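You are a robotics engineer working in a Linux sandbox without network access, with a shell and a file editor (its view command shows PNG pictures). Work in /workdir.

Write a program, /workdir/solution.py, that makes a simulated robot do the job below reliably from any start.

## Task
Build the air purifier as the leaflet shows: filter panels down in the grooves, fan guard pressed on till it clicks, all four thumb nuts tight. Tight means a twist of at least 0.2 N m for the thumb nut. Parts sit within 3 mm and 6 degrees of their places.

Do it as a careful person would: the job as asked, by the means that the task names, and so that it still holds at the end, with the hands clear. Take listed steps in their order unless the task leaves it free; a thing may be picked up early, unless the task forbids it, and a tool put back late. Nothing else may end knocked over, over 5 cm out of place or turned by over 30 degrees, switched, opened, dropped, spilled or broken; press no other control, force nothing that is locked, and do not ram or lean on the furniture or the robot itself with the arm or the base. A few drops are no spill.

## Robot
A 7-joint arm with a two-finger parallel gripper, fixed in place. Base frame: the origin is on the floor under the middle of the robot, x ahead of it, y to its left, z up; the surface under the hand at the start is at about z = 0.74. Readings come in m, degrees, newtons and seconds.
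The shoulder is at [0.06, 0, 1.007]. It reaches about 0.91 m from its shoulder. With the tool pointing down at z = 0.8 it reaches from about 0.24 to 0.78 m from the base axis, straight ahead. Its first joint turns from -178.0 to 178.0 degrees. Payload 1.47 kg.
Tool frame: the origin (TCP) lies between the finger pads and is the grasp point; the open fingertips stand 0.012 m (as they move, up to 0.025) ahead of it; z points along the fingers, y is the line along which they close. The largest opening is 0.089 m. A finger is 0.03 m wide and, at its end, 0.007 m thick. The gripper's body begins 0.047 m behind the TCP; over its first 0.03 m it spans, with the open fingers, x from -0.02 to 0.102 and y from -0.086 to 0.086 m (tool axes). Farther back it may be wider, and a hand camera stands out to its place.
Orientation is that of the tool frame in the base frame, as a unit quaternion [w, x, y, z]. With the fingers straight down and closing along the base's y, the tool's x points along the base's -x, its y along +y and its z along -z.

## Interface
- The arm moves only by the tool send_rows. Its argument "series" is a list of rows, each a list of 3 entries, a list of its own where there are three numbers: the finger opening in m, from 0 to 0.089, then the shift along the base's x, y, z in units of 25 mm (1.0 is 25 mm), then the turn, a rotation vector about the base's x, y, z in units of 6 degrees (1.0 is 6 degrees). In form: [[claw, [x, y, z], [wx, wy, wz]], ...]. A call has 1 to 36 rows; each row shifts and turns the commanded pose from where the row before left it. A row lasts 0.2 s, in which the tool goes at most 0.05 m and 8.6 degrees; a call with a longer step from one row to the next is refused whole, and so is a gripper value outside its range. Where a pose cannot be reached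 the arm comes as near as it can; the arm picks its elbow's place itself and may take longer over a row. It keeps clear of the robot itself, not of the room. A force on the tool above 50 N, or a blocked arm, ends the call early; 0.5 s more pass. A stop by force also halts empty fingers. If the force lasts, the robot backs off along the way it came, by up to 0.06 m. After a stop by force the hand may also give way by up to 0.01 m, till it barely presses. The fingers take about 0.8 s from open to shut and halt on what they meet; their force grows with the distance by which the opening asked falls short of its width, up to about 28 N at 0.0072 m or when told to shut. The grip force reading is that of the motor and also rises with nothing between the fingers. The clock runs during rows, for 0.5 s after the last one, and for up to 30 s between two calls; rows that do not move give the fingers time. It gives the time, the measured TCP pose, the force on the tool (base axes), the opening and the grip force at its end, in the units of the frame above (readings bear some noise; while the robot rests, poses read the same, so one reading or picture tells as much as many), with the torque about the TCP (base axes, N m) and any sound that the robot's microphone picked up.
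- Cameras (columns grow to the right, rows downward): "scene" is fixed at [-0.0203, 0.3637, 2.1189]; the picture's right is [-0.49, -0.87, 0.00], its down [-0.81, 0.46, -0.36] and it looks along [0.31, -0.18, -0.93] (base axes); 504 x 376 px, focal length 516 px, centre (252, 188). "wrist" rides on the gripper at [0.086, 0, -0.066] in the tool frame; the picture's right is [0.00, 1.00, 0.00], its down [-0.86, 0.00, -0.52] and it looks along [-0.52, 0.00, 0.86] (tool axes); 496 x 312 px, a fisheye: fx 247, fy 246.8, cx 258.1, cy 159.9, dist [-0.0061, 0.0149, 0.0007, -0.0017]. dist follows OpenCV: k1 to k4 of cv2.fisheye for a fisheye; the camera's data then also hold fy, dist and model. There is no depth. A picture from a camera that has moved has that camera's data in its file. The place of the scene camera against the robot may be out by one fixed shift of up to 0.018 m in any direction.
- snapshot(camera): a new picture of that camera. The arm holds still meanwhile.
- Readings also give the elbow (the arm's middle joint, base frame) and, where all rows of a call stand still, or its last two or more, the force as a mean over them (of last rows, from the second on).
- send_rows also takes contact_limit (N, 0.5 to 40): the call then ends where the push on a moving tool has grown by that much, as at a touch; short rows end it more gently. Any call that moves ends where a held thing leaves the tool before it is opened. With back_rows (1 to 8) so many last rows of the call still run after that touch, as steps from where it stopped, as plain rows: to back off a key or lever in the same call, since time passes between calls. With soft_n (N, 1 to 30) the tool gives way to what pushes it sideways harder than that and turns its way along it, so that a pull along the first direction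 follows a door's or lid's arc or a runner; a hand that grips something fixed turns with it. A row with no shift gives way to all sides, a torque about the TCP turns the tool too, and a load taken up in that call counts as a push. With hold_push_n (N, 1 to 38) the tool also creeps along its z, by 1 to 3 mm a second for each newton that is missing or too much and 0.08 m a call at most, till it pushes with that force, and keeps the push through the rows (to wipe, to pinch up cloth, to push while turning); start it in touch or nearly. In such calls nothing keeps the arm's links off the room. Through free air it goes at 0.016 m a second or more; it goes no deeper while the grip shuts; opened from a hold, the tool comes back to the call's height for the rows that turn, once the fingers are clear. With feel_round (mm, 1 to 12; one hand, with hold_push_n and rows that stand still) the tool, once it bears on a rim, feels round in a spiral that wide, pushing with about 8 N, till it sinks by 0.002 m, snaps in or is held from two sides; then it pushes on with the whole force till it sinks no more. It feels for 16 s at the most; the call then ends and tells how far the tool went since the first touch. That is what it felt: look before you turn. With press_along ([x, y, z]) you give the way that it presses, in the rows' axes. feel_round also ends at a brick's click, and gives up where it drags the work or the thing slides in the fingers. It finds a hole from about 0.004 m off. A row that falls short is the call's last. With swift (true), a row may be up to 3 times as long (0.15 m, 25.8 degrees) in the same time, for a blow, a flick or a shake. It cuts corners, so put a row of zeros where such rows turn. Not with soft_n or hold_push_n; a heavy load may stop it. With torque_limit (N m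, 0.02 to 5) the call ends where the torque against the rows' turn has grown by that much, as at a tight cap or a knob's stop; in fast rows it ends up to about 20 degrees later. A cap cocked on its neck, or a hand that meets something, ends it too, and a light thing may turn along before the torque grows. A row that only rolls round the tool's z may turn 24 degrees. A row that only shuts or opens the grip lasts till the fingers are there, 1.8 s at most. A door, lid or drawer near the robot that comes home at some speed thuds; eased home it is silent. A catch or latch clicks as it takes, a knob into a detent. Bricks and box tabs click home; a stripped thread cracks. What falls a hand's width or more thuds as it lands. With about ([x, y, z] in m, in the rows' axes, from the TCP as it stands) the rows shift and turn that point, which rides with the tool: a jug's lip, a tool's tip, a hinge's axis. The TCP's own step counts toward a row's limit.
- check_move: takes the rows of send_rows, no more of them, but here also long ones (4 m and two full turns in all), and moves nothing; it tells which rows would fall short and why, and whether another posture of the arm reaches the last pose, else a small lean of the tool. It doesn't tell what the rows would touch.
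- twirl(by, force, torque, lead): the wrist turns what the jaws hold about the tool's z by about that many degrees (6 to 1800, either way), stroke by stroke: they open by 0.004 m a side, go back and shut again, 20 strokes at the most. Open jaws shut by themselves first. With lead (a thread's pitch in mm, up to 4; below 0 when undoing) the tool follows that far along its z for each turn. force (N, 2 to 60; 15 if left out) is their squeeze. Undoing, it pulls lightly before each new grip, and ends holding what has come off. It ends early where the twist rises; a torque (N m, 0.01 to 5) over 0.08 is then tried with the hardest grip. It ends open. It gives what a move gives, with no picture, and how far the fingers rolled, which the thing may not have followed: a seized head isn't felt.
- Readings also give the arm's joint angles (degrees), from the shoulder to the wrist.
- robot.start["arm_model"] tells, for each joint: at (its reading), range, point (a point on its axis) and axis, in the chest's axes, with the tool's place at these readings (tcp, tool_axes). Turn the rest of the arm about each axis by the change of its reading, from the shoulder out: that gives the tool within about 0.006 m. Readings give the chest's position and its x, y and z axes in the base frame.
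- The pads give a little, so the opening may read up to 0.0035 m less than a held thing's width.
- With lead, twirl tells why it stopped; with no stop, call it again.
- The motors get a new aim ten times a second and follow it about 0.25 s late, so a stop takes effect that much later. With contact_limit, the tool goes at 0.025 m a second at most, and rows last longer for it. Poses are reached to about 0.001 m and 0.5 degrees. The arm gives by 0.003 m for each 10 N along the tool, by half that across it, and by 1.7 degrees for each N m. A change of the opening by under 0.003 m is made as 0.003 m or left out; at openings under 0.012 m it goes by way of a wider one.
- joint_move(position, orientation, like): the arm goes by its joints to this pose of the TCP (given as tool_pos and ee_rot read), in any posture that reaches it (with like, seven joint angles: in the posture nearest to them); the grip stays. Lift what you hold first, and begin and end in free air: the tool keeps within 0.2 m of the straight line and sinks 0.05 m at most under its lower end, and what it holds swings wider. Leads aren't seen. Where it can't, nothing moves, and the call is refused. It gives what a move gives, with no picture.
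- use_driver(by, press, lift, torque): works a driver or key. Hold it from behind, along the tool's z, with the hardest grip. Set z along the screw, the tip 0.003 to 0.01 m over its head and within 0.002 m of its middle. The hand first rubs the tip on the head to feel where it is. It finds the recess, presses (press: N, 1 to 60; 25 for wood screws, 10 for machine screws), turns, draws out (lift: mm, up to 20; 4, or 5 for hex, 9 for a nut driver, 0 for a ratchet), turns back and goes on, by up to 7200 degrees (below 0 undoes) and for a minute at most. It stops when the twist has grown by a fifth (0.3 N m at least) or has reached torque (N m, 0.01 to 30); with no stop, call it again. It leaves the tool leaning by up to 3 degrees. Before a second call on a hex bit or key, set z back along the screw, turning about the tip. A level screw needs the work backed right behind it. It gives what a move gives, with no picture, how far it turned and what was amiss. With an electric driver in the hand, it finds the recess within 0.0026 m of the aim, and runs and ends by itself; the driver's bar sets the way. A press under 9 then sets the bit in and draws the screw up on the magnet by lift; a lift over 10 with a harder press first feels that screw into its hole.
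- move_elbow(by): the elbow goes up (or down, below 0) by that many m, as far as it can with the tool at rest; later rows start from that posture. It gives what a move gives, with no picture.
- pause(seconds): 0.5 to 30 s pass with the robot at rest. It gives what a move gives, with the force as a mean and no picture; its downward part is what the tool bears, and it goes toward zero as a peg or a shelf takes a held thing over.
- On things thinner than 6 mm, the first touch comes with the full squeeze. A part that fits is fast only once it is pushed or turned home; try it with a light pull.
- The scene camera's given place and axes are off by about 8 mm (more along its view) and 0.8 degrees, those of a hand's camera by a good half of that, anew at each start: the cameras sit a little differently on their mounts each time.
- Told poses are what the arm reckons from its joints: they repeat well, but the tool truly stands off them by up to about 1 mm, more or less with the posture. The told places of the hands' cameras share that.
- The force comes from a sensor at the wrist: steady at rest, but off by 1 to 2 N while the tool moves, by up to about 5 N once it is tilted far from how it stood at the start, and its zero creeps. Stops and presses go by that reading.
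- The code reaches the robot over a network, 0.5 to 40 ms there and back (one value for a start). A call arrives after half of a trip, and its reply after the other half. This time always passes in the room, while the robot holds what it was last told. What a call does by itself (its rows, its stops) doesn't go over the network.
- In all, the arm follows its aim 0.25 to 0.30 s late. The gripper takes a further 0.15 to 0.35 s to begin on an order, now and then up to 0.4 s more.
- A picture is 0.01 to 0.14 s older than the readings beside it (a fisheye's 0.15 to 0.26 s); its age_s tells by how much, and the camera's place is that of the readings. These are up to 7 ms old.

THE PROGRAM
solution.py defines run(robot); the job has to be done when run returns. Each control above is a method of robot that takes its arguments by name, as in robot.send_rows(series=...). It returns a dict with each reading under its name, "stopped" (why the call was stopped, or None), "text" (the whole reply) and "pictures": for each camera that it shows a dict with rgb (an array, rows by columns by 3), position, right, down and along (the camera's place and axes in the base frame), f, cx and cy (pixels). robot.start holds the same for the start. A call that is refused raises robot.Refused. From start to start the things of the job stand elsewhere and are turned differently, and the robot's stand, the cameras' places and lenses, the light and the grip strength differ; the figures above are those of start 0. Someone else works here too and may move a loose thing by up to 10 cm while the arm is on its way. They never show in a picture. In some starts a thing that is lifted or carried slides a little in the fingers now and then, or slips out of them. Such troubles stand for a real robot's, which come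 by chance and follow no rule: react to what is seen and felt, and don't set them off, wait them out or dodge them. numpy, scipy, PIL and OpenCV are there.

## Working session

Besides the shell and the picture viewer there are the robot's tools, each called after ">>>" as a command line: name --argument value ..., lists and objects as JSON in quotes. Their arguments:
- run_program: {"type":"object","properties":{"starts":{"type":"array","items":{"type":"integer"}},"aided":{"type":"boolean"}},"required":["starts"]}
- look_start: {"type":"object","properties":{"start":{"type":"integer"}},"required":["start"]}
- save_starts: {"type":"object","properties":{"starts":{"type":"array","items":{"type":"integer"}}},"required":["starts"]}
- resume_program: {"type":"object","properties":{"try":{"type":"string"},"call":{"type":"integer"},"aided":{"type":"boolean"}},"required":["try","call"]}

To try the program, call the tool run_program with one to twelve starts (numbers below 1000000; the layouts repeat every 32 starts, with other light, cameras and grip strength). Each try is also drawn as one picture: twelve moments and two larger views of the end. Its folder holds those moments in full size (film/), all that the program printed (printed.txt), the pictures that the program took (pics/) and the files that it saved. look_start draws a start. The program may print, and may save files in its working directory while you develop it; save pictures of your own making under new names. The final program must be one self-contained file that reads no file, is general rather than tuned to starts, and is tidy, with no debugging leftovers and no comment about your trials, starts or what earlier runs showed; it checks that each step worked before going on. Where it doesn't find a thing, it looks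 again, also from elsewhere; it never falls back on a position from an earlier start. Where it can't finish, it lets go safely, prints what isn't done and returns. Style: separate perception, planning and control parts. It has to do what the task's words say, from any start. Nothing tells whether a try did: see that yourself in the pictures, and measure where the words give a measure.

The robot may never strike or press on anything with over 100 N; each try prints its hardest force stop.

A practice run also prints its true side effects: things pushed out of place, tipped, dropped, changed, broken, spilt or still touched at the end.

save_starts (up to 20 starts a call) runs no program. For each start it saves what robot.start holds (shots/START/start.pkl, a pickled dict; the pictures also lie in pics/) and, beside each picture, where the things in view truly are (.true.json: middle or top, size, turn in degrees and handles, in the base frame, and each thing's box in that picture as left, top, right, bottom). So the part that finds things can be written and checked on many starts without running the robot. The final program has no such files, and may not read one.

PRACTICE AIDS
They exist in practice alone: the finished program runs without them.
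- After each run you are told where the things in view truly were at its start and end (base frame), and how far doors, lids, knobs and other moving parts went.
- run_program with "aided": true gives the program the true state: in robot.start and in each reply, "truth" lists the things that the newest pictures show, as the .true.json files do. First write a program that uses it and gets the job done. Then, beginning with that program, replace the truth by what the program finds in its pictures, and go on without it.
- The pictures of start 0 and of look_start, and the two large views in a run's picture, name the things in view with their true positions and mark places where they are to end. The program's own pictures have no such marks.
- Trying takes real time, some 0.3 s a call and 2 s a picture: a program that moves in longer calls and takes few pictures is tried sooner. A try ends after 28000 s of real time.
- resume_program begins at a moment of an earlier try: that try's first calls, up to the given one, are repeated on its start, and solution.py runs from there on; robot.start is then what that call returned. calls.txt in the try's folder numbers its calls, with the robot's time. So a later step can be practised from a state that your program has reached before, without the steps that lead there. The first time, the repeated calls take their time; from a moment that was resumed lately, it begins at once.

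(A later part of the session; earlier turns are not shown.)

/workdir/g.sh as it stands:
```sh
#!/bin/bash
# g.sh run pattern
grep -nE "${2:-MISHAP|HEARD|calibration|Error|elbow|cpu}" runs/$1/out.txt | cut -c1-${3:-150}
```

View /workdir/runs/016_start9/film.png

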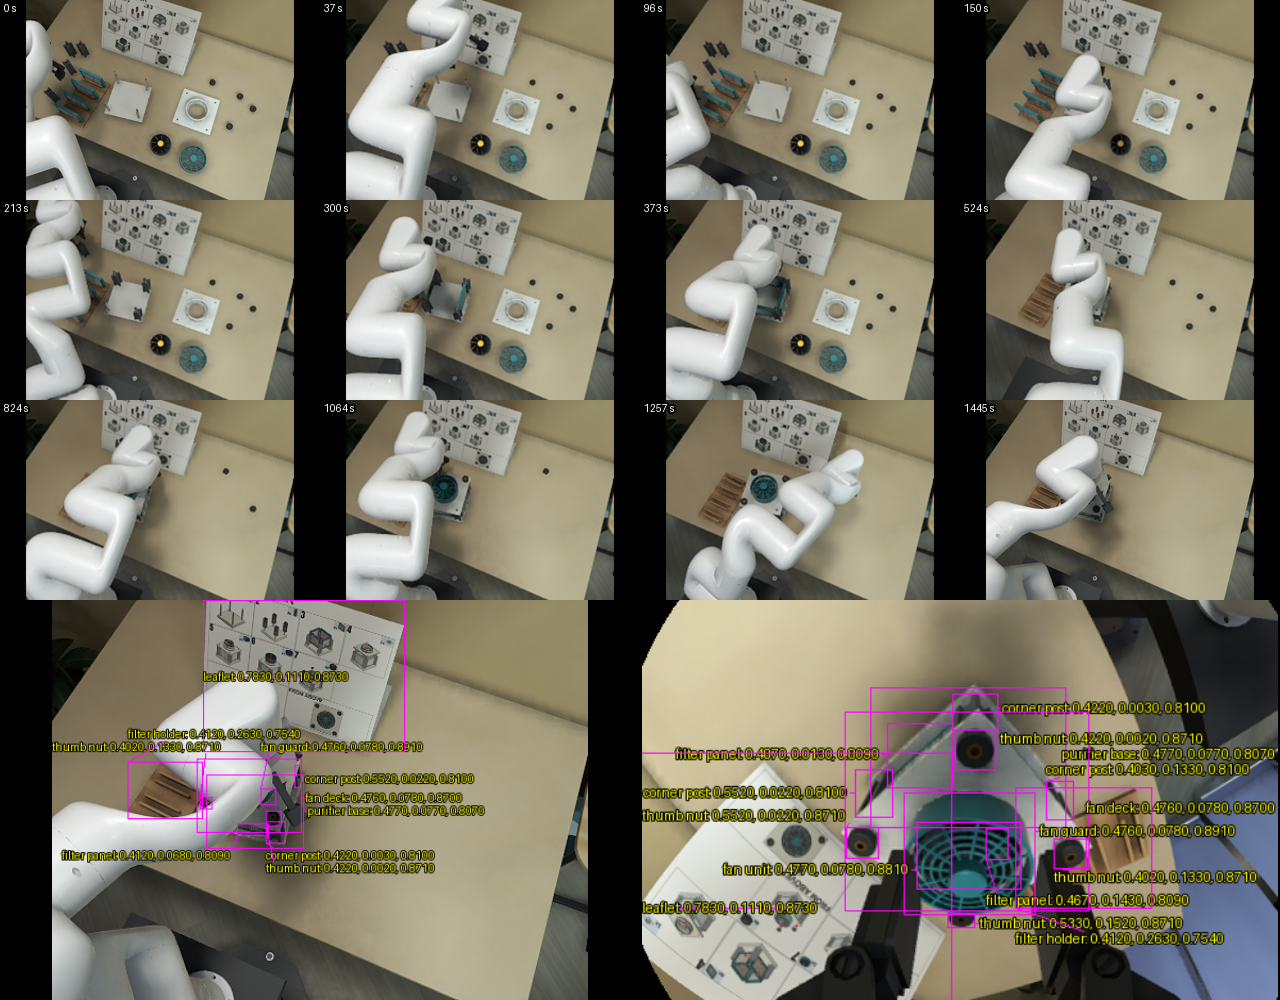

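```bash
cd /workdir; cat runs/016_start9/printed.txt | tail -5; for s in 9 1; do ./g.sh 016_start$s; wc -l runs/016_start$s/out.txt; done; sed -n '/STEP/,$p' runs/016_start9/out.txt | grep -v '^    ' | cut -c1-150 | head -90
```

```text
28:calibration 0.98 [-1.0 0.2 7.8 -0.0 -0.0 -0.0] vs truth -0.4 -0.4 -0.3 yaw 0.5 tilt 0.0/0
219:MISHAP the deck has slipped out of the fingers
306:HEARD snap 282
314:MISHAP the nut is not where it was
467:cpu 45.69
467 runs/016_start9/out.txt
24:calibration 0.97 [-3.6 3.0 -9.2 -0.3 -0.4 -0.1] vs truth -0.0 0.0 -0.3 yaw -0.0 tilt 0.0/0
315: elbow [20.0 -160.1 1254.8] -0.17
361:HEARD snap 374
536:cpu 36.66
536 runs/016_start1/out.txt
STEP post 0
 go #1 t2 z339.9 off[0.0 -0.0 -0.0] F[-0.0 0.3 -0.1] w88.7  
 go #3 t5 z339.8 off[0.1 -0.2 -0.2] F[0.0 -0.1 -0.1] w88.7  
 go #5 t8 z339.9 off[-0.3 0.4 -0.0] F[-0.1 -0.0 -0.0] w88.7  
 go #7 t11 z339.6 off[-0.3 -0.1 -0.3] F[-0.2 -0.2 -0.1] w88.7  
 go #9 t14 z339.9 off[0.1 -0.1 -0.1] F[0.0 -0.1 -0.5] w88.7  
 go #11 t17 z340.5 off[0.2 0.2 0.4] F[-0.1 -0.2 -0.3] w88.7  
 go #13 t19 z340.3 off[0.2 0.0 0.1] F[-0.2 -0.1 -0.3] w88.7  
 go #15 t25 z340.5 off[-0.0 -0.3 0.3] F[-0.2 0.1 -0.1] w88.7  
 go #17 t28 z339.9 off[0.2 0.2 -0.0] F[-0.3 0.2 -0.1] w88.7  
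 go #19 t31 z339.7 off[-0.1 0.0 -0.2] F[0.1 0.2 -0.1] w88.7  
 go #21 t34 z340.1 off[-0.2 0.0 0.0] F[-0.1 0.2 -0.1] w88.7  
 go #23 t37 z340.0 off[-0.0 0.1 -0.0] F[-0.2 0.2 -0.2] w88.7  
 go #25 t40 z339.8 off[0.2 -0.1 -0.2] F[-0.2 0.3 -0.4] w88.7  
 go #27 t43 z339.5 off[-0.1 0.3 -0.3] F[-0.3 0.1 -0.1] w88.7  
 go #29 t46 z340.2 off[0.1 -0.0 0.1] F[-0.4 -0.1 -0.3] w88.7  
 go #31 t54 z245.2 off[0.3 -0.2 0.2] F[-0.1 -0.1 -0.3] w88.7  
 go #33 t58 z245.0 off[0.0 0.1 -0.0] F[-0.4 0.1 -0.2] w88.7  
 go #35 t62 z245.0 off[-0.1 0.1 -0.0] F[-0.3 0.2 -0.1] w88.7  
 go #37 t65 z244.7 off[0.0 -0.0 -0.2] F[-0.3 0.2 -0.2] w88.7  
calibration 0.98 [-1.0 0.2 7.8 -0.0 -0.0 -0.0] vs truth -0.4 -0.4 -0.3 yaw 0.5 tilt 0.0/0
found [('base', '-0.4 -0.4 -0.3 '), ('leaflet', ''), ('deck', '-0.2 1.0 -0.4 y'), ('guard', '1.1 -0.4 -0.7 y'), ('panel', '0.5 -0.3 0.4 ya'), ('panel'
STEP post 38
post 0.60 [364.6 382.8 740.0] tilt 0.00 lean [-0.0 -0.0 0.0]
 go #40 t90 z128.6 off[0.0 -0.0 -0.3] F[-0.3 0.3 -0.4] w43.5  
  confirm post 0.85 94 [0.2 -0.4 0.0 0.0 -0.0 0.8] vs truth -0.2 -0.6 0.1 yaw 0.8 tilt 0.0/0
 down #43 t94 z86.8 off[-0.5 -0.3 0.1] F[-0.4 0.2 0.0] w43.5  
  confirm post 0.82 94 [0.3 -0.2 0.0 0.0 -0.0 0.2] vs truth 0.1 -0.8 0.1 yaw 1.0 tilt 0.0/0
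 shut #45 t96 z87.0 off[-0.4 -0.2 0.3] F[-0.4 0.2 0.3] w28.1  
  hold [-0.2 0.0 0.2 0.0 0.0 -0.0] vs truth -0.5 -0.6 0.1 yaw -0.2 tilt 0.0/0
 go #46 t104 z242.9 off[-0.3 0.1 -0.1] F[-0.2 0.1 -0.4] w28.1  
  held 1 0.92 75 [0.1 0.0 -0.2 0.0 -0.0 0.0] vs truth -0.2 0.5 -0.2 yaw -0.2 tilt 0.4/0
  assembly 0.95 174 0.21 [-0.5 0.2 -0.3 -0.0 0.0 -0.2] vs truth -1.0 -0.2 -0.6 yaw 0.3 tilt 0.0/0
  held 1 0.92 76 [0.1 0.0 0.0 -0.0 -0.0 0.0] vs truth -0.1 0.1 0.1 yaw -0.7 tilt 0.3/0
 lowered #52 t119 z111.9 off[0.1 0.1 0.0] F[0.0 0.2 0.4] w28.1 stopped in row 23: touch 
  held 5 0.74 29 [0.0 0.0 0.2 0.0 0.0 0.0] vs truth -0.7 -0.1 0.2 yaw 0.4 tilt 0.3/1
 height 0.41 centre [-0.0 -0.0 -0.0]
  assembly 0.85 253 0.12 [0.2 -0.2 0.7 0.0 0.0 0.2] vs truth -0.8 -0.4 0.1 yaw 0.4 tilt 0.0/0
  sits post 0.74 86 [0.1 -0.0 -0.2 0.0 0.0 0.2] vs truth -0.7 0.0 0.2 yaw 0.7 tilt 0.0/0
STEP post 56
STEP post 56
post 0.60 [512.7 382.7 740.0] tilt 0.00 lean [0.0 -0.0 0.0]
 go #57 t129 z129.2 off[0.3 -0.3 0.1] F[0.1 0.5 -0.1] w44.1  
  confirm post 0.86 93 [0.0 -0.8 0.0 0.0 -0.0 0.1] vs truth -0.3 -0.1 0.1 yaw -0.1 tilt 0.0/0
 down #60 t133 z86.7 off[-0.5 -0.2 -0.1] F[-0.3 0.3 -0.1] w44.1  
  confirm post 0.82 91 [0.2 -0.1 0.0 0.0 -0.0 0.4] vs truth -0.1 -0.2 0.1 yaw 0.2 tilt 0.0/0
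 shut #62 t134 z86.8 off[-0.6 0.3 0.0] F[-0.1 -0.1 -0.1] w28.1  
  hold [0.0 0.0 0.0 -0.3 0.0 -0.0] vs truth -1.0 -0.7 0.1 yaw -0.3 tilt 0.0/0
 go #64 t143 z242.9 off[-0.4 0.0 -0.2] F[0.1 0.2 -0.6] w28.1  
  held 1 0.97 76 [0.1 0.0 -0.6 0.0 -0.0 0.0] vs truth -0.5 -0.1 -0.2 yaw -0.4 tilt 0.2/0
  assembly 0.98 141 0.25 [0.3 0.5 -0.4 -0.0 0.0 -0.0] vs truth -0.5 0.1 -0.3 yaw 0.4 tilt 0.0/0
  held 1 0.93 76 [0.1 0.0 0.2 0.0 0.0 0.0] vs truth -0.5 0.0 -0.7 yaw -0.4 tilt 0.3/0
 lowered #69 t149 z198.2 off[-0.1 -0.4 0.0] F[-0.2 0.5 -0.6] w28.1 stopped in row 16: touch 
  held 1 0.95 76 [0.1 0.0 -0.0 0.0 0.0 0.0] vs truth -0.9 0.0 -0.8 yaw 0.1 tilt 0.3/0
 height 86.09 centre [-0.1 0.2 -0.1]
  slide [-0.8 0.3 0.1] #72 t151 z197.2 off[-0.5 -0.0 0.2] F[-0.8 0.4 -0.5] w28.1  
 lowered #74 t161 z120.9 off[-0.4 0.3 0.0] F[-1.0 0.2 -0.5] w28.1 stopped in row 5: touch 
  held 5 0.78 50 [0.0 -0.0 -0.0 0.0 0.0 0.0] vs truth -0.9 0.4 -0.1 yaw 0.1 tilt 0.3/0
 height 8.75 centre [1.0 0.3 -0.1]
  slide [-2.1 2.6 0.5] #77 t163 z119.0 off[-0.4 1.1 -0.7] F[-2.1 2.7 -0.1] w28.1  
 lowered #79 t166 z111.5 off[-0.3 0.7 0.0] F[-0.8 0.9 0.2] w28.1 stopped in row 6: touch 
  held 5 0.79 29 [-0.1 -0.0 -0.0 0.0 0.0 0.0] vs truth -1.2 0.2 -0.6 yaw 0.1 tilt 0.3/0
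 height -0.69 centre [1.7 -0.0 -0.1]
  assembly 0.90 202 0.14 [0.2 -0.5 0.3 0.0 0.0 0.3] vs truth -0.3 -0.3 -0.0 yaw 0.7 tilt 0.0/0
  sits post 0.83 89 [-0.0 -0.1 -0.3 0.0 0.0 -0.1] vs truth -0.5 0.3 -0.0 yaw 0.6 tilt 0.0/0
STEP post 83
STEP post 83
post 0.65 [595.9 427.3 740.0] tilt 0.00 lean [0.0 0.0 -0.0]
 go #84 t178 z129.1 off[0.0 0.0 -0.0] F[-0.1 0.6 -0.6] w44.1  
  confirm post 0.88 83 [0.9 -0.9 0.0 0.0 0.0 -0.1] vs truth -0.2 -0.6 0.1 yaw 0.1 tilt 0.0/0
 down #87 t181 z86.8 off[0.3 -0.1 0.1] F[-0.1 0.5 -0.3] w44.1  
  confirm post 0.88 80 [-0.2 -0.2 0.0 0.0 0.0 0.3] vs truth -0.5 -0.8 0.1 yaw 0.4 tilt 0.0/0
 shut #89 t183 z86.9 off[0.3 0.0 0.2] F[0.0 0.5 -0.1] w28.1  
  hold [-0.0 0.2 0.1 0.2 -0.0 -0.0] vs truth 0.0 -0.8 0.1 yaw 0.2 tilt 0.0/0
 go #90 t189 z243.0 off[0.3 -0.2 -0.1] F[-0.1 0.5 -0.5] w28.1  
  held 1 0.88 76 [0.1 0.2 -0.1 0.0 -0.0 0.0] vs truth -0.4 -0.3 0.3 yaw -0.1 tilt 0.1/0
  assembly 0.86 340 0.16 [0.1 -0.5 -0.3 0.0 -0.0 -0.0] vs truth -0.2 -0.8 -0.4 yaw 0.7 tilt 0.0/0
  held 1 0.88 75 [0.1 0.1 0.1 0.0 -0.0 0.0] vs truth 0.1 -0.1 0.7 yaw -0.1 tilt 0.1/0
 lowered #96 t204 z111.9 off[0.5 -0.2 0.0] F[-0.5 0.8 0.3] w28.1 stopped in row 23: touch 
  held 5 0.76 32 [0.0 -0.1 -0.2 0.0 0.0 0.0] vs truth -0.5 -0.0 0.4 yaw 0.4 tilt 0.4/0
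 height 0.04 centre [-0.1 0.0 -0.1]
  assembly 0.77 366 0.12 [0.1 0.1 0.0 -0.0 0.0 -0.1] vs truth -0.0 -0.7 -0.4 yaw 0.6 tilt 0.0/0
  sits post 0.69 85 [0.3 0.1 -0.0 0.0 0.0 -0.2] vs truth -0.3 -0.5 -0.1 yaw 0.4 tilt 0.0/0
STEP post 100
STEP post 100
post 0.61 [619.1 373.8 740.0] tilt 0.00 lean [0.0 0.0 -0.0]
 go #101 t213 z128.9 off[0.1 0.1 -0.1] F[-0.2 0.6 -0.3] w44.1  
  confirm post 0.89 93 [0.2 -0.9 0.0 0.0 0.0 -0.1] vs truth -0.6 -0.1 0.0 yaw 0.1 tilt 0.0/0
 down #104 t216 z86.4 off[0.1 0.3 -0.4] F[-0.4 0.5 0.0] w44.1  
  confirm post 0.91 93 [0.4 -0.5 0.0 0.0 -0.0 0.0] vs truth -0.3 -0.6 0.1 yaw 0.1 tilt 0.0/0
```

```bash
cd /workdir; sed -n '208,345p' runs/016_start9/out.txt | cut -c1-160
```

```text
  sits panel 0.92 65 [-0.1 0.0 2.8 -0.0 -0.0 -0.0] vs truth 0.1 -0.3 3.1 yaw 0.5 tilt 0.0/0
STEP panel 194
STEP deck 194
deck 0.00 [550.8 -215.0 740.0] tilt 0.00 lean [-0.0 -0.0 0.0]
 go #196 t386 z67.6 off[-0.2 0.2 -0.4] F[-0.4 0.7 0.2] w20.0  
  confirm deck 0.93 221 [0.0 -0.2 0.0 -0.0 -0.0 0.1] vs truth -0.2 0.8 -0.4 yaw 0.5 tilt 0.0/0
 down #199 t389 z36.9 off[-0.4 -0.2 0.3] F[-0.2 0.6 0.3] w20.0  
  confirm deck 0.88 187 [0.1 -0.2 0.0 -0.0 0.0 -0.0] vs truth -0.1 0.6 -0.4 yaw 0.5 tilt 0.0/0
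 shut #201 t390 z37.0 off[-0.5 -0.3 0.4] F[-0.3 0.7 0.3] w7.2  
  hold [-0.6 0.0 0.4 -0.0 -0.2 -0.0] vs truth 0.8 -1.5 -0.4 yaw 0.3 tilt 0.0/0
 go #202 t392 z76.2 off[0.0 0.0 0.0] F[-0.6 0.7 -0.2] w0.0 stopped in row 9: the held thing left the tool 
MISHAP the deck has slipped out of the fingers
 go #203 t398 z290.0 off[0.0 0.0 0.0] F[-0.5 0.7 0.0] w0.0  
 go #206 t403 z290.0 off[0.1 -0.3 0.0] F[0.0 0.3 0.2] w88.4  
 go #208 t409 z289.7 off[0.2 -0.1 -0.2] F[-0.1 0.7 0.4] w88.4  
 go #210 t413 z290.0 off[-0.1 -0.2 0.0] F[-0.4 0.9 0.2] w88.4  
  assembly 0.77 1483 0.10 [-0.9 0.2 0.0 0.0 -0.0 0.0] vs truth -1.0 0.1 -0.3 yaw 0.5 tilt 0.0/0
  assembly 0.09 1918 0.21 [-3.7 -2.4 -0.0 0.0 -0.0 5.3] vs truth 68.2 -185.5 -0.3 yaw 3.3 tilt 0.0/0
  assembly 0.10 1815 0.21 [-3.2 1.4 0.0 0.0 -0.0 1.2] vs truth 68.8 -157.7 -0.3 yaw -6.8 tilt 0.0/0
  assembly 0.08 1836 0.25 [-7.9 12.0 0.0 -0.0 0.0 -1.9] vs truth 91.0 -180.1 -0.3 yaw 20.1 tilt 0.0/0
  assembly 0.37 1310 0.20 [-11.9 15.3 0.0 0.0 0.0 3.1] vs truth 18.1 3.2 -0.3 yaw 1.1 tilt 0.0/0
  assembly 0.08 1012 0.33 [13.0 2.7 -0.0 -0.0 -0.0 -1.8] vs truth 228.9 -96.4 -0.3 yaw -9.8 tilt 0.0/0
  confirm guard 0.78 239 [-1.3 0.9 -0.0 0.0 0.0 -0.0] vs truth -0.2 0.5 -0.7 yaw 0.0 tilt 0.0/0
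  confirm fan 1.00 342 [-0.4 -0.1 0.0 0.0 -0.0 0.0] vs truth -0.5 -0.2 0.7 yaw 0.0 tilt 0.0/0
  confirm nut 0.80 222 [-0.2 -0.1 0.0 0.0 -0.0 0.0] vs truth 0.2 1.0 0.0 yaw 0.0 tilt 0.0/0
  confirm nut 0.76 219 [-0.2 -0.0 0.0 0.0 -0.0 -0.0] vs truth 0.2 1.4 -0.0 yaw 0.0 tilt 0.0/0
  confirm nut 0.76 225 [-0.1 -0.2 -0.0 0.0 -0.0 -0.0] vs truth 0.3 0.9 -0.0 yaw 0.0 tilt 0.0/0
  confirm nut 0.87 223 [-0.2 -0.5 0.0 0.0 -0.0 -0.0] vs truth -0.2 0.3 -0.0 yaw 0.0 tilt 0.0/0
    deck 0.96 0.93 [551.4 -146.5 740.0]
STEP deck 211
deck 0.00 [551.4 -146.5 740.0] tilt 0.00 lean [0.0 -0.0 0.0]
 go #213 t428 z68.6 off[-0.2 -0.3 0.3] F[0.1 0.7 0.1] w20.0  
  confirm deck 0.94 221 [0.2 -0.1 0.0 -0.0 -0.0 0.1] vs truth -0.4 0.4 -0.4 yaw 0.3 tilt 0.0/0
 down #216 t431 z36.3 off[-0.5 -0.1 -0.4] F[0.0 0.6 0.2] w20.0  
  confirm deck 0.88 191 [0.2 0.0 0.0 -0.0 0.0 0.0] vs truth -0.2 0.4 -0.4 yaw 0.3 tilt 0.0/0
 shut #218 t433 z36.4 off[-0.4 -0.0 -0.3] F[0.1 0.7 0.3] w7.2  
  hold [-0.6 0.0 -0.2 -0.0 -0.1 -0.0] vs truth 0.7 -0.7 -0.2 yaw 0.1 tilt 0.2/0
 go #219 t439 z192.5 off[0.1 0.3 0.1] F[-0.0 0.8 -1.6] w7.2  
  held 1 0.86 204 [-0.9 0.8 0.3 0.2 0.2 -0.5] vs truth 0.1 -0.6 0.0 yaw -0.1 tilt 0.7/0
  assembly 0.00 0 8.83 [0.0 0.0 0.0 0.0 -0.0 -0.0] vs truth -1.0 0.1 -0.3 yaw 0.5 tilt 0.0/0
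 go #221 t441 z232.3 off[-0.3 0.1 0.1] F[0.0 0.9 -1.5] w7.2  
  assembly 0.87 187 0.20 [0.4 0.4 -0.2 0.0 -0.0 -0.2] vs truth -0.6 0.5 -0.5 yaw 0.3 tilt 0.0/0
 go #223 t444 z192.0 off[0.2 -0.1 0.2] F[0.1 0.9 -1.5] w7.2  
  held 1 0.84 203 [-0.0 0.0 -0.0 0.0 -0.0 0.0] vs truth -0.1 0.4 -0.4 yaw 0.4 tilt 0.1/0
 lowered #227 t449 z159.6 off[-0.4 -0.2 0.0] F[0.0 0.6 -1.4] w7.2 stopped in row 9: touch 
  held 1 0.86 179 [0.0 0.0 -0.0 0.1 -0.0 0.0] vs truth 0.4 0.2 0.3 yaw 0.4 tilt 0.1/0
 height 9.17 centre [0.1 0.2 0.0]
  slide [-0.1 0.1 1.2] #230 t451 z159.3 off[-1.3 -0.4 1.0] F[-0.1 1.0 -0.3] w7.2 stopped in row 3: touch 
 lowered #231 t452 z158.9 off[-1.5 -0.6 0.0] F[-0.2 0.6 -0.3] w7.2 stopped in row 2: touch 
  slide [3.2 -1.5 0.3] #233 t454 z159.6 off[0.2 -0.8 1.4] F[3.2 -0.6 -1.2] w7.2 stopped in row 6: touch 
 lowered #235 t458 z151.2 off[0.2 -0.7 0.0] F[0.3 0.4 0.1] w7.2 stopped in row 6: touch 
  held 1 0.86 177 [-0.0 0.0 0.0 0.0 0.1 -0.0] vs truth 0.3 0.1 0.2 yaw 0.4 tilt 0.2/0
 height 0.85 centre [-0.5 0.5 0.0]
  assembly 0.87 197 0.13 [-0.2 -0.2 0.3 0.0 0.0 0.1] vs truth 0.2 0.3 -0.3 yaw 0.4 tilt 0.0/0
  sits deck 0.87 199 [0.0 0.0 0.0 0.0 0.0 0.0] vs truth 0.2 0.3 -0.3 yaw 0.4 tilt 0.0/0
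STEP deck 239
STEP fan 239
fan 0.61 [353.5 -127.2 740.0] tilt 0.00 lean [0.0 -0.0 0.0]
 go #241 t468 z72.8 off[0.2 -0.7 0.3] F[0.3 0.7 -0.1] w47.6  
  confirm fan 0.96 105 [0.2 0.6 0.0 0.0 0.0 0.0] vs truth -0.3 0.4 0.7 yaw 0.0 tilt 0.0/0
 down #244 t471 z46.0 off[0.3 -0.0 0.5] F[0.0 0.8 0.1] w47.6  
  confirm fan 0.94 102 [-0.0 -0.4 0.0 0.0 0.0 0.0] vs truth -0.3 -0.0 0.7 yaw 0.0 tilt 0.0/0
 shut #246 t473 z46.0 off[0.3 0.2 0.5] F[0.1 0.6 0.0] w31.9  
  hold [-0.0 0.0 0.4 -0.1 -0.1 0.0] vs truth 0.0 0.6 -0.3 yaw 0.0 tilt 0.0/0
 go #247 t479 z213.2 off[0.4 -0.1 0.1] F[-0.0 0.9 -0.6] w31.9  
  held 5 0.74 101 [0.0 0.1 0.3 0.0 0.0 0.0] vs truth -0.0 0.3 0.4 yaw 0.0 tilt 0.2/0
  assembly 0.95 127 0.16 [-0.2 -0.0 0.1 0.0 0.0 0.1] vs truth -0.0 0.3 -0.2 yaw 0.5 tilt 0.0/0
  held 5 0.72 100 [-0.0 0.0 -0.0 -0.0 0.0 -0.0] vs truth -0.7 -0.3 0.7 yaw 0.0 tilt 0.2/0
 lowered #252 t485 z171.0 off[0.4 -0.1 0.0] F[-0.2 0.7 0.5] w31.9 stopped in row 15: touch 
  held 5 0.75 64 [-0.0 0.0 -0.0 -0.0 0.0 -0.0] vs truth -0.5 0.1 0.9 yaw 0.0 tilt 0.2/0
 height 0.20 centre [0.1 0.2 -0.0]
  assembly 0.90 196 0.14 [0.1 -0.2 -0.0 0.0 0.0 -0.0] vs truth 0.1 0.1 -0.2 yaw 0.5 tilt 0.0/0
  sits fan 0.67 78 [1.0 0.0 0.6 0.0 -0.0 0.0] vs truth 0.1 0.1 1.5 yaw 0.0 tilt 0.0/0
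STEP fan 256
STEP guard 256
guard 0.00 [346.8 -269.5 740.0] tilt 0.00 lean [0.0 0.0 -0.0]
 go #258 t497 z89.9 off[-0.5 0.3 0.2] F[-0.1 0.7 0.1] w44.7  
  confirm guard 0.78 121 [-0.1 -0.1 0.0 -0.0 -0.0 0.0] vs truth -0.3 0.4 -0.7 yaw 0.0 tilt 0.0/0
 down #261 t499 z65.6 off[0.2 -0.2 0.4] F[-0.1 0.6 0.4] w44.7  
  confirm guard 0.73 116 [-0.0 -0.0 0.0 0.0 -0.0 0.0] vs truth -0.3 0.3 -0.7 yaw 0.0 tilt 0.0/0
 shut #263 t501 z65.6 off[0.2 -0.2 0.4] F[-0.3 0.7 0.5] w29.9  
  hold [0.2 -0.2 0.4 0.1 0.1 -0.0] vs truth -0.2 0.5 -0.7 yaw 0.0 tilt 0.2/0
 go #264 t509 z232.6 off[-0.1 -0.1 -0.1] F[-0.0 1.0 -0.4] w29.9  
  held 1 0.87 97 [0.3 0.1 0.1 -0.0 0.0 -0.0] vs truth 0.4 0.0 -0.4 yaw 0.0 tilt 0.3/0
  assembly 1.00 85 0.18 [-0.3 0.1 -0.2 -0.0 0.0 -0.0] vs truth -0.2 0.2 -0.4 yaw 0.4 tilt 0.0/0
  held 1 0.90 94 [0.1 0.0 0.1 -0.0 0.0 0.0] vs truth 0.6 0.5 -0.3 yaw 0.0 tilt 0.3/0
 lowered #269 t514 z191.8 off[0.6 0.6 0.0] F[-0.3 0.2 0.9] w29.9 stopped in row 14: touch 
  held 1 0.88 92 [0.1 0.0 0.1 -0.0 -0.0 0.0] vs truth 0.3 -0.3 0.0 yaw 0.0 tilt 0.2/0
 height 0.81 centre [0.0 0.0 -0.0]
  assembly 0.91 206 0.14 [0.2 0.1 -0.1 -0.0 0.0 0.0] vs truth 0.0 0.3 -0.5 yaw 0.4 tilt 0.0/0
  sits guard 0.88 95 [0.5 0.5 0.7 0.0 -0.0 -0.0] vs truth 0.5 -0.2 -0.1 yaw 0.0 tilt 0.0/0
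STEP guard 273
 press #276 t522 z202.5 off[0.6 -0.6 0.0] F[-0.4 1.2 0.9] w0.0  
 press #277 t523 z202.5 off[0.7 -0.6 3.0] F[-0.3 0.8 6.0] w0.0  
 press #278 t525 z202.4 off[1.0 -0.5 5.9] F[-2.7 -0.2 12.6] w0.0  
 press #279 t526 z202.3 off[1.6 -0.2 8.8] F[-4.5 -1.7 19.3] w0.0  
 press #280 t527 z202.1 off[2.7 0.5 11.6] F[-5.9 -1.7 25.4] w0.0  
 press #281 t528 z202.0 off[3.5 0.9 14.5] F[-4.5 -1.1 29.7] w0.0  
HEARD snap 282
 press #282 t529 z201.1 off[3.9 1.1 16.6] F[-6.7 -1.7 34.3] w0.0  snap
  assembly 0.95 213 0.14 [-0.4 -0.1 0.2 -0.0 0.0 0.1] vs truth -0.4 0.2 -0.3 yaw 0.5 tilt 0.0/0
  sits guard 0.89 88 [0.6 0.2 0.5 0.0 -0.0 0.0] vs truth 0.2 0.4 -0.1 yaw 0.0 tilt 0.0/0
STEP nut 284
nut 6.00 [707.8 -236.7 740.0] tilt 0.00 lean [0.0 -0.0 0.0]
 go #286 t541 z54.7 off[-0.1 -0.0 -0.2] F[-0.0 1.0 0.1] w41.5  
  confirm nut 0.00 54 [0.0 0.0 0.0 -0.0 0.0 0.0] vs truth -78.2 40.3 -0.0 yaw 0.0 tilt 0.0/0
MISHAP the nut is not where it was
 go #288 t547 z290.1 off[0.2 -0.0 0.1] F[-0.4 1.1 0.2] w41.5  
 go #291 t552 z289.7 off[-0.1 -0.0 -0.2] F[-0.3 0.9 0.3] w88.7  
 go #293 t558 z290.5 off[-0.1 -0.2 0.3] F[-0.4 1.1 0.3] w88.7  
 go #295 t561 z289.7 off[0.2 0.1 -0.2] F[-0.2 1.1 0.3] w88.7  
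  confirm nut 0.88 200 [-0.2 -0.2 0.0 0.0 0.0 0.0] vs truth -0.0 0.8 0.0 yaw 0.0 tilt 0.0/0
  confirm nut 0.81 224 [-0.0 -0.3 0.0 0.0 -0.0 0.0] vs truth 0.2 1.1 0.0 yaw 0.0 tilt 0.0/0
  confirm nut 0.83 223 [-0.2 -0.2 0.0 0.0 -0.0 0.0] vs truth 0.1 0.7 -0.0 yaw 0.0 tilt 0.0/0
  confirm nut 0.00 162 [0.0 0.0 0.0 -0.0 0.0 0.0] vs truth -78.2 40.3 -0.0 yaw 0.0 tilt 0.0/0
    nut 0.73 0.85 [786.2 -275.8 740.0]
STEP nut 296
nut 6.00 [538.0 -368.2 740.0] tilt 0.00 lean [0.0 -0.0 0.0]
 go #298 t569 z55.0 off[-0.3 0.2 0.0] F[-0.2 1.0 0.1] w42.3  
  confirm nut 0.91 77 [-0.2 -0.2 -0.0 -0.0 -0.0 -0.0] vs truth -0.2 0.6 0.0 yaw 0.0 tilt 0.0/0
 down #301 t572 z28.1 off[-0.5 0.3 -0.3] F[-0.1 1.3 0.4] w42.3  
  confirm nut 0.79 77 [-0.7 0.8 -0.0 -0.0 -0.0 -0.0] vs truth -0.9 1.3 -0.0 yaw 0.0 tilt 0.0/0
 shut #303 t573 z28.4 off[-0.5 0.3 0.0] F[-0.0 1.2 0.4] w26.4  
  hold [0.4 -0.4 0.0 -0.0 -0.0 -0.0] vs truth -1.0 1.2 -0.0 yaw 0.0 tilt 0.3/0
 go #305 t586 z184.4 off[-0.4 -0.2 -0.1] F[0.0 1.4 0.0] w26.4  
  held 5 0.73 62 [-0.0 0.1 -0.4 0.0 -0.0 -0.0] vs truth -0.8 -0.4 0.0 yaw 0.0 tilt 0.1/0
  assembly 0.80 110 0.26 [0.2 0.3 0.1 0.0 0.0 -0.0] vs truth -0.2 0.5 -0.3 yaw 0.5 tilt 0.0/0
  held 5 0.77 54 [-0.0 -0.0 0.0 0.0 -0.0 -0.0] vs truth -1.3 -0.6 -0.1 yaw 0.0 tilt 0.0/0
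 lowered #310 t590 z160.9 off[0.4 0.1 0.0] F[-0.3 1.1 0.8] w26.4 stopped in row 6: touch 
  held 5 0.75 53 [-0.0 -0.0 0.0 0.0 -0.0 -0.0] vs truth -1.7 -0.2 -1.0 yaw 0.0 tilt 0.0/0
 height 3.53 centre [-0.1 -0.1 0.0]
  slide [-2.0 -3.6 4.5] #313 t592 z160.9 off[0.0 -1.0 0.9] F[-2.0 -2.4 4.5] w26.4 stopped in row 5: touch 
 lowered #315 t595 z160.9 off[0.3 -0.4 0.0] F[-0.4 0.9 1.0] w26.4 stopped in row 3: touch 
  slide [1.4 0.5 1.1] #317 t597 z161.0 off[0.3 -0.9 0.9] F[1.4 1.7 1.1] w26.4  
 lowered #318 t598 z157.0 off[0.1 -0.7 0.0] F[1.9 1.7 -1.9] w26.4 stopped in row 4: touch 
  held 5 0.71 46 [-0.0 -0.0 -0.1 0.0 -0.0 -0.0] vs truth -1.1 -0.7 -0.4 yaw 0.0 tilt 0.1/0
 height -0.46 centre [-1.5 0.4 0.0]
  sideways [-5.0 1.2] #322 t604 z158.5 off[0.2 -0.9 1.5] F[-0.3 1.4 0.2] w26.4  
```

```bash
cd /workdir; grep -E "STEP|slide|height|sideways|^post|^nut|^panel|put down" runs/016_start1/out.txt | cut -c1-110 | uniq | head -150
```

```text
STEP post 0
STEP post 30
post 0.60 [319.3 154.9 740.0] tilt 0.00 lean [0.0 -0.0 0.0]
 height 68.17 centre [0.3 -0.0 -0.1]
  slide [0.2 -0.2 -0.1] #46 t99 z177.7 off[-0.1 0.7 0.1] F[0.4 0.1 -0.5] w28.0  
 height 0.95 centre [1.5 -0.1 -0.1]
STEP post 51
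post 0.60 [384.0 540.7 740.0] tilt 0.00 lean [-0.0 -0.0 0.0]
 height 87.16 centre [0.0 -0.1 0.2]
  slide [-2.5 -0.2 0.6] #68 t143 z196.5 off[-0.2 0.2 -1.0] F[-2.6 0.3 -0.0] w28.0  
 height 55.36 centre [0.8 0.0 0.2]
  slide [-2.8 -0.5 0.5] #73 t150 z164.8 off[-1.2 -0.1 -0.9] F[-2.8 -0.0 -0.1] w28.0  
 height 49.72 centre [1.5 0.1 0.2]
  slide [-5.0 -1.3 1.4] #78 t155 z159.0 off[-1.5 -0.7 -1.1] F[-5.0 -0.9 0.8] w28.0  
 height 44.22 centre [1.8 0.1 0.2]
  slide [-5.5 -1.4 1.5] #83 t160 z154.6 off[-1.8 -0.2 -0.2] F[-5.5 -1.0 0.9] w28.0  
 height 33.73 centre [2.0 0.0 0.2]
  slide [-5.4 -1.4 1.5] #88 t165 z144.5 off[-2.3 -0.3 0.2] F[-5.5 -1.0 0.9] w28.0  
 height 26.37 centre [2.3 -0.0 0.2]
  slide [-7.4 -0.8 2.1] #93 t170 z136.9 off[-2.3 -0.4 0.2] F[-7.4 -0.3 1.5] w28.0  
 height 19.82 centre [2.2 0.2 0.2]
  slide [-5.9 -1.7 1.7] #98 t175 z131.0 off[-2.5 -0.3 0.5] F[-5.9 -1.3 1.1] w28.0  
  slide [-1.3 -0.6 0.3] #101 t178 z130.7 off[-0.1 -0.5 0.8] F[-1.4 -0.2 -0.3] w28.0  
 height 1.10 centre [0.6 0.8 0.2]
STEP post 106
post 0.62 [451.8 481.7 740.0] tilt 0.00 lean [-0.0 -0.0 0.0]
 height 1.27 centre [0.0 -0.2 -0.0]
STEP post 124
post 12.42 [737.5 352.8 740.0] tilt 0.00 lean [-17.3 -30.4 0.0]
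 put down #135 t247 z85.3 off[0.2 0.1 0.0] F[-0.6 0.4 -0.5] w28.4 stopped in row 8: touch 
STEP post 137
post 0.61 [375.0 225.0 740.0] tilt 0.00 lean [0.0 -0.0 0.0]
 height 87.31 centre [0.1 0.0 0.1]
  slide [-2.1 -0.3 -0.4] #153 t274 z196.3 off[-0.4 0.5 0.1] F[-2.1 -0.3 -0.9] w28.0  
 height 81.96 centre [1.4 0.1 0.1]
  slide [-3.2 -0.3 0.9] #157 t278 z191.1 off[-1.5 0.1 0.1] F[-3.2 -0.3 0.3] w28.0  
 height 75.22 centre [2.2 0.2 0.1]
  slide [-4.8 -1.1 1.5] #162 t283 z183.9 off[-2.2 0.3 -0.4] F[-4.9 -1.2 1.0] w28.0  
 height 66.66 centre [2.5 0.1 0.1]
  slide [-5.7 -0.3 0.1] #167 t288 z175.5 off[-2.4 0.1 -0.2] F[-5.8 -0.3 -0.5] w28.0  
 height 61.58 centre [2.9 0.4 0.1]
  slide [-6.4 -0.8 1.7] #172 t293 z170.8 off[-2.9 -0.1 0.0] F[-6.4 -0.8 1.1] w28.0  
 height 51.83 centre [3.0 0.4 0.1]
  slide [-8.1 -1.7 2.2] #177 t298 z161.2 off[-2.7 0.2 -0.1] F[-8.1 -1.8 1.6] w28.0  
 height 37.08 centre [3.0 0.3 0.1]
  slide [-7.0 -0.6 1.7] #182 t304 z146.0 off[-3.1 -0.1 -0.3] F[-7.0 -0.6 1.2] w28.0  
  slide [-3.4 -1.8 1.0] #185 t308 z145.6 off[-0.2 0.0 -0.1] F[-3.4 -1.8 0.5] w28.0  
 height 1.28 centre [0.8 0.8 0.1]
STEP post 191
STEP panel 191
panel 0.00 [401.1 375.8 750.0] tilt 0.00 lean [0.0 -0.0 0.0]
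 height 2.93 centre [0.3 0.1 0.1]
  slide [-0.9 -0.3 2.7] #208 t351 z117.4 off[0.2 -0.0 1.0] F[-0.9 -0.1 2.0] w12.0  
  slide [1.0 -0.2 2.6] #209 t353 z117.3 off[0.4 -0.1 0.9] F[0.9 -0.1 1.9] w12.0  
  slide [-1.3 0.5 4.0] #210 t354 z117.7 off[-0.8 0.8 1.3] F[-1.4 0.6 3.3] w12.0  
  slide [-0.0 -1.6 3.4] #212 t357 z117.4 off[0.2 -0.4 0.6] F[-0.1 -1.4 2.7] w12.0  
  slide [-0.5 0.9 3.0] #213 t359 z117.3 off[0.3 0.7 0.5] F[-0.6 1.0 2.3] w12.0  
  slide [-1.3 -0.3 3.3] #214 t360 z117.6 off[0.2 -0.5 0.8] F[-1.3 -0.1 2.6] w12.0  
  slide [1.2 -0.3 0.8] #215 t362 z117.4 off[0.2 0.1 0.6] F[1.2 -0.1 0.1] w12.0  
  slide [-1.2 0.1 3.0] #218 t366 z117.1 off[0.1 0.1 0.4] F[-1.2 0.2 2.4] w12.0  
 height 1.60 centre [0.4 0.1 0.1]
STEP panel 231
panel 0.00 [451.9 344.0 750.0] tilt 0.00 lean [-0.0 -0.0 0.0]
 height 1.58 centre [0.0 -0.3 -0.0]
STEP panel 258
panel 0.28 [502.8 312.6 750.0] tilt 0.00 lean [0.0 -0.0 0.0]
 height 0.24 centre [0.1 -0.1 0.1]
STEP panel 276
panel 0.29 [553.5 280.8 750.0] tilt 0.00 lean [0.0 0.0 -0.0]
 height 0.89 centre [0.0 -0.1 0.0]
STEP panel 302
STEP deck 302
 height 8.15 centre [0.1 0.1 0.0]
  slide [-1.1 -0.1 -0.1] #321 t560 z160.0 off[-0.8 -0.5 -0.3] F[-1.2 0.3 -2.2] w7.2  
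 height 1.28 centre [1.3 0.1 0.0]
STEP deck 326
STEP fan 326
 height 0.15 centre [0.1 0.1 -0.1]
STEP fan 344
STEP guard 344
 height 0.30 centre [0.1 -0.0 -0.0]
STEP guard 364
STEP nut 376
nut 6.00 [400.0 -364.6 740.0] tilt 0.00 lean [-0.0 0.0 0.0]
 height -0.03 centre [-0.0 -0.1 0.1]
  sideways [-2.8 1.9] #397 t682 z156.5 off[0.0 0.2 -0.1] F[-0.8 0.1 -0.2] w26.4  
STEP nut 400
STEP nut 408
nut 6.00 [525.7 -269.5 740.0] tilt 0.00 lean [-0.0 -0.0 0.0]
 height 0.89 centre [0.1 -0.1 -0.0]
  sideways [-2.4 2.5] #425 t882 z156.9 off[0.0 0.3 -0.1] F[0.3 -0.7 -0.7] w26.0  
STEP nut 428
STEP nut 436
nut 6.00 [600.5 -316.7 740.0] tilt 0.00 lean [0.0 0.0 -0.0]
 height 0.77 centre [0.0 0.1 -0.0]
  sideways [-2.6 0.9] #453 t1082 z157.2 off[0.3 0.5 0.1] F[-0.1 0.0 -0.9] w26.8  
  slide [-2.0 -0.3 3.2] #455 t1084 z157.1 off[-0.5 0.1 1.2] F[-2.0 -0.9 2.2] w26.8  
  slide [1.6 2.1 2.4] #456 t1086 z157.1 off[0.9 0.7 1.2] F[1.5 1.5 1.4] w26.8  
  slide [-0.9 1.6 3.2] #458 t1089 z157.1 off[-1.2 0.7 1.2] F[-0.9 1.0 2.2] w26.8  
  slide [0.9 0.4 3.0] #459 t1090 z157.1 off[0.3 -0.5 1.2] F[0.9 -0.2 2.0] w26.8  
  slide [0.5 2.9 2.8] #460 t1092 z157.1 off[-0.4 1.4 1.2] F[0.5 2.2 1.8] w26.8  
  slide [-1.1 0.2 3.5] #462 t1095 z157.1 off[-0.2 -0.9 1.2] F[-1.1 -0.4 2.5] w26.8  
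  slide [1.0 1.8 2.9] #463 t1097 z157.1 off[0.6 0.7 1.2] F[0.9 1.2 1.9] w26.8  
  slide [-0.3 0.5 1.2] #464 t1098 z157.1 off[-1.3 -0.2 1.2] F[-0.3 -0.1 0.2] w26.8 stopped in row 5: touch 
 height 0.82 centre [0.5 0.3 -0.0]
  sideways [-1.8 1.8] #469 t1105 z157.1 off[-0.6 0.1 0.0] F[-0.5 -0.6 -0.9] w26.4  
  slide [3.4 0.6 1.8] #471 t1107 z157.0 off[0.8 -0.3 1.1] F[3.4 0.0 0.8] w26.4 stopped in row 6: touch 
  slide [0.1 0.0 0.9] #475 t1112 z157.1 off[-0.9 0.6 1.2] F[0.1 -0.6 -0.1] w26.4 stopped in row 5: touch 
  slide [0.4 -2.6 2.7] #478 t1116 z157.0 off[-0.1 -0.6 0.9] F[0.4 -3.2 1.7] w26.4  
  slide [1.9 0.5 2.5] #480 t1119 z156.9 off[-0.2 1.5 0.8] F[1.8 -0.1 1.5] w26.4  
  slide [-2.3 -1.8 4.0] #481 t1120 z156.9 off[-1.7 -0.3 0.8] F[-2.4 -2.4 3.1] w26.4 stopped in row 7: touch 
  slide [0.6 0.2 2.5] #485 t1125 z156.9 off[-0.1 0.2 1.2] F[0.6 -0.4 1.5] w26.4 stopped in row 4: touch 
  slide [-2.4 -0.0 3.5] #486 t1127 z156.9 off[-1.7 0.9 1.2] F[-2.4 -0.6 2.5] w26.4  
  slide [1.5 -0.6 2.7] #487 t1129 z156.9 off[0.0 -0.6 1.2] F[1.4 -1.2 1.7] w26.4  
 height 0.64 centre [1.0 -0.1 -0.0]
  sideways [0.9 3.6] #491 t1135 z156.9 off[0.0 -0.6 1.2] F[2.0 -1.9 1.7] w26.4  
  slide [0.1 1.2 3.0] #492 t1137 z156.9 off[-1.0 1.4 1.2] F[0.0 0.6 2.0] w26.4  
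  slide [-1.2 -1.5 3.6] #493 t1139 z156.9 off[-1.1 -1.0 1.2] F[-1.3 -2.1 2.6] w26.4  
  slide [2.6 1.0 2.4] #494 t1141 z156.9 off[0.2 1.2 1.2] F[2.6 0.4 1.4] w26.4 stopped in row 8: touch 
  slide [-0.1 -0.3 2.7] #498 t1146 z157.2 off[-0.3 0.8 1.3] F[-0.1 -0.9 1.7] w26.4 stopped in row 5: touch 
  slide [1.4 -0.1 0.8] #499 t1147 z156.7 off[1.0 0.1 0.8] F[1.4 -0.7 -0.2] w26.4 stopped in row 5: touch 
  slide [0.5 0.2 1.0] #502 t1151 z156.9 off[-0.6 1.5 1.2] F[0.5 -0.4 0.0] w26.4 stopped in row 7: touch 
  slide [1.2 -2.6 3.0] #505 t1155 z156.9 off[0.3 -0.7 1.0] F[1.2 -3.2 2.0] w26.4  
  slide [2.9 0.9 2.6] #507 t1158 z156.9 off[0.2 2.1 1.0] F[2.9 0.3 1.6] w26.4  
 height 0.59 centre [0.5 -0.1 -0.0]
  sideways [-0.3 2.2] #512 t1165 z157.0 off[-0.3 2.1 1.1] F[1.3 -0.8 2.3] w26.4  
  slide [0.3 -0.3 1.4] #513 t1167 z156.9 off[-0.8 0.8 1.0] F[0.3 -0.9 0.4] w26.4 stopped in row 7: touch 
  slide [1.4 0.0 0.9] #516 t1170 z156.8 off[-0.3 0.7 0.8] F[1.4 -0.6 -0.1] w26.4 stopped in row 5: touch 
  slide [0.1 0.0 0.8] #519 t1174 z156.8 off[0.1 0.7 0.9] F[0.1 -0.6 -0.2] w26.4 stopped in row 5: touch 
  slide [1.1 -0.3 1.1] #522 t1177 z156.9 off[2.3 -0.5 1.2] F[1.1 -0.9 0.1] w26.4 stopped in row 7: touch 
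  slide [0.1 0.0 0.9] #525 t1181 z156.9 off[0.7 0.7 0.9] F[0.1 -0.6 -0.1] w26.4 stopped in row 7: touch 
  slide [0.6 -3.6 3.1] #528 t1185 z156.9 off[1.8 -2.0 1.0] F[0.5 -4.2 2.1] w26.4 stopped in row 9: touch 
  slide [0.1 0.9 1.0] #532 t1190 z156.8 off[1.6 0.0 0.9] F[0.1 0.3 0.0] w26.4 stopped in row 7: touch 
  slide [0.1 0.2 1.0] #535 t1193 z156.8 off[1.4 -0.6 1.0] F[0.1 -0.4 0.0] w26.4 stopped in row 6: touch 
 height 0.54 centre [-1.0 1.4 -0.0]
  sideways [-2.4 2.2] #540 t1200 z156.7 off[1.5 -0.8 -0.1] F[-1.1 -0.7 -0.7] w26.4  
STEP nut 543
STEP nut 551
nut 6.00 [543.7 -331.4 740.0] tilt 0.00 lean [0.0 0.0 -0.0]
 height 1.93 centre [-0.2 -0.1 0.0]
  sideways [0.5 0.5] #569 t1402 z162.5 off[0.2 -0.3 0.2] F[-0.2 -0.5 -0.6] w26.8  
  slide [-0.9 -1.0 3.1] #571 t1404 z162.4 off[0.1 -0.8 1.3] F[-0.9 -1.4 2.4] w26.8  
  slide [-1.0 -0.0 0.6] #572 t1406 z161.2 off[-0.0 0.3 0.1] F[-1.1 -0.4 -0.1] w26.8  
  slide [-0.9 -0.2 0.6] #575 t1409 z161.0 off[0.0 0.1 0.4] F[-1.0 -0.6 -0.1] w26.8 stopped in row 4: touch 
  slide [-1.1 -2.6 3.0] #578 t1413 z160.9 off[0.4 -0.8 1.0] F[-1.2 -3.0 2.2] w26.8  
  slide [-2.4 0.5 3.8] #580 t1415 z160.6 off[-0.4 1.4 0.7] F[-2.4 0.1 3.0] w26.8  
  slide [-4.0 -2.7 4.8] #581 t1417 z160.4 off[-0.9 -0.7 0.5] F[-4.1 -3.1 4.0] w26.8 stopped in row 6: touch 
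 height -2.81 centre [-0.9 1.5 0.0]
  sideways [-2.5 3.4] #587 t1425 z157.4 off[-1.0 -1.0 0.0] F[-0.5 -0.9 -0.5] w26.8  
STEP nut 590
```

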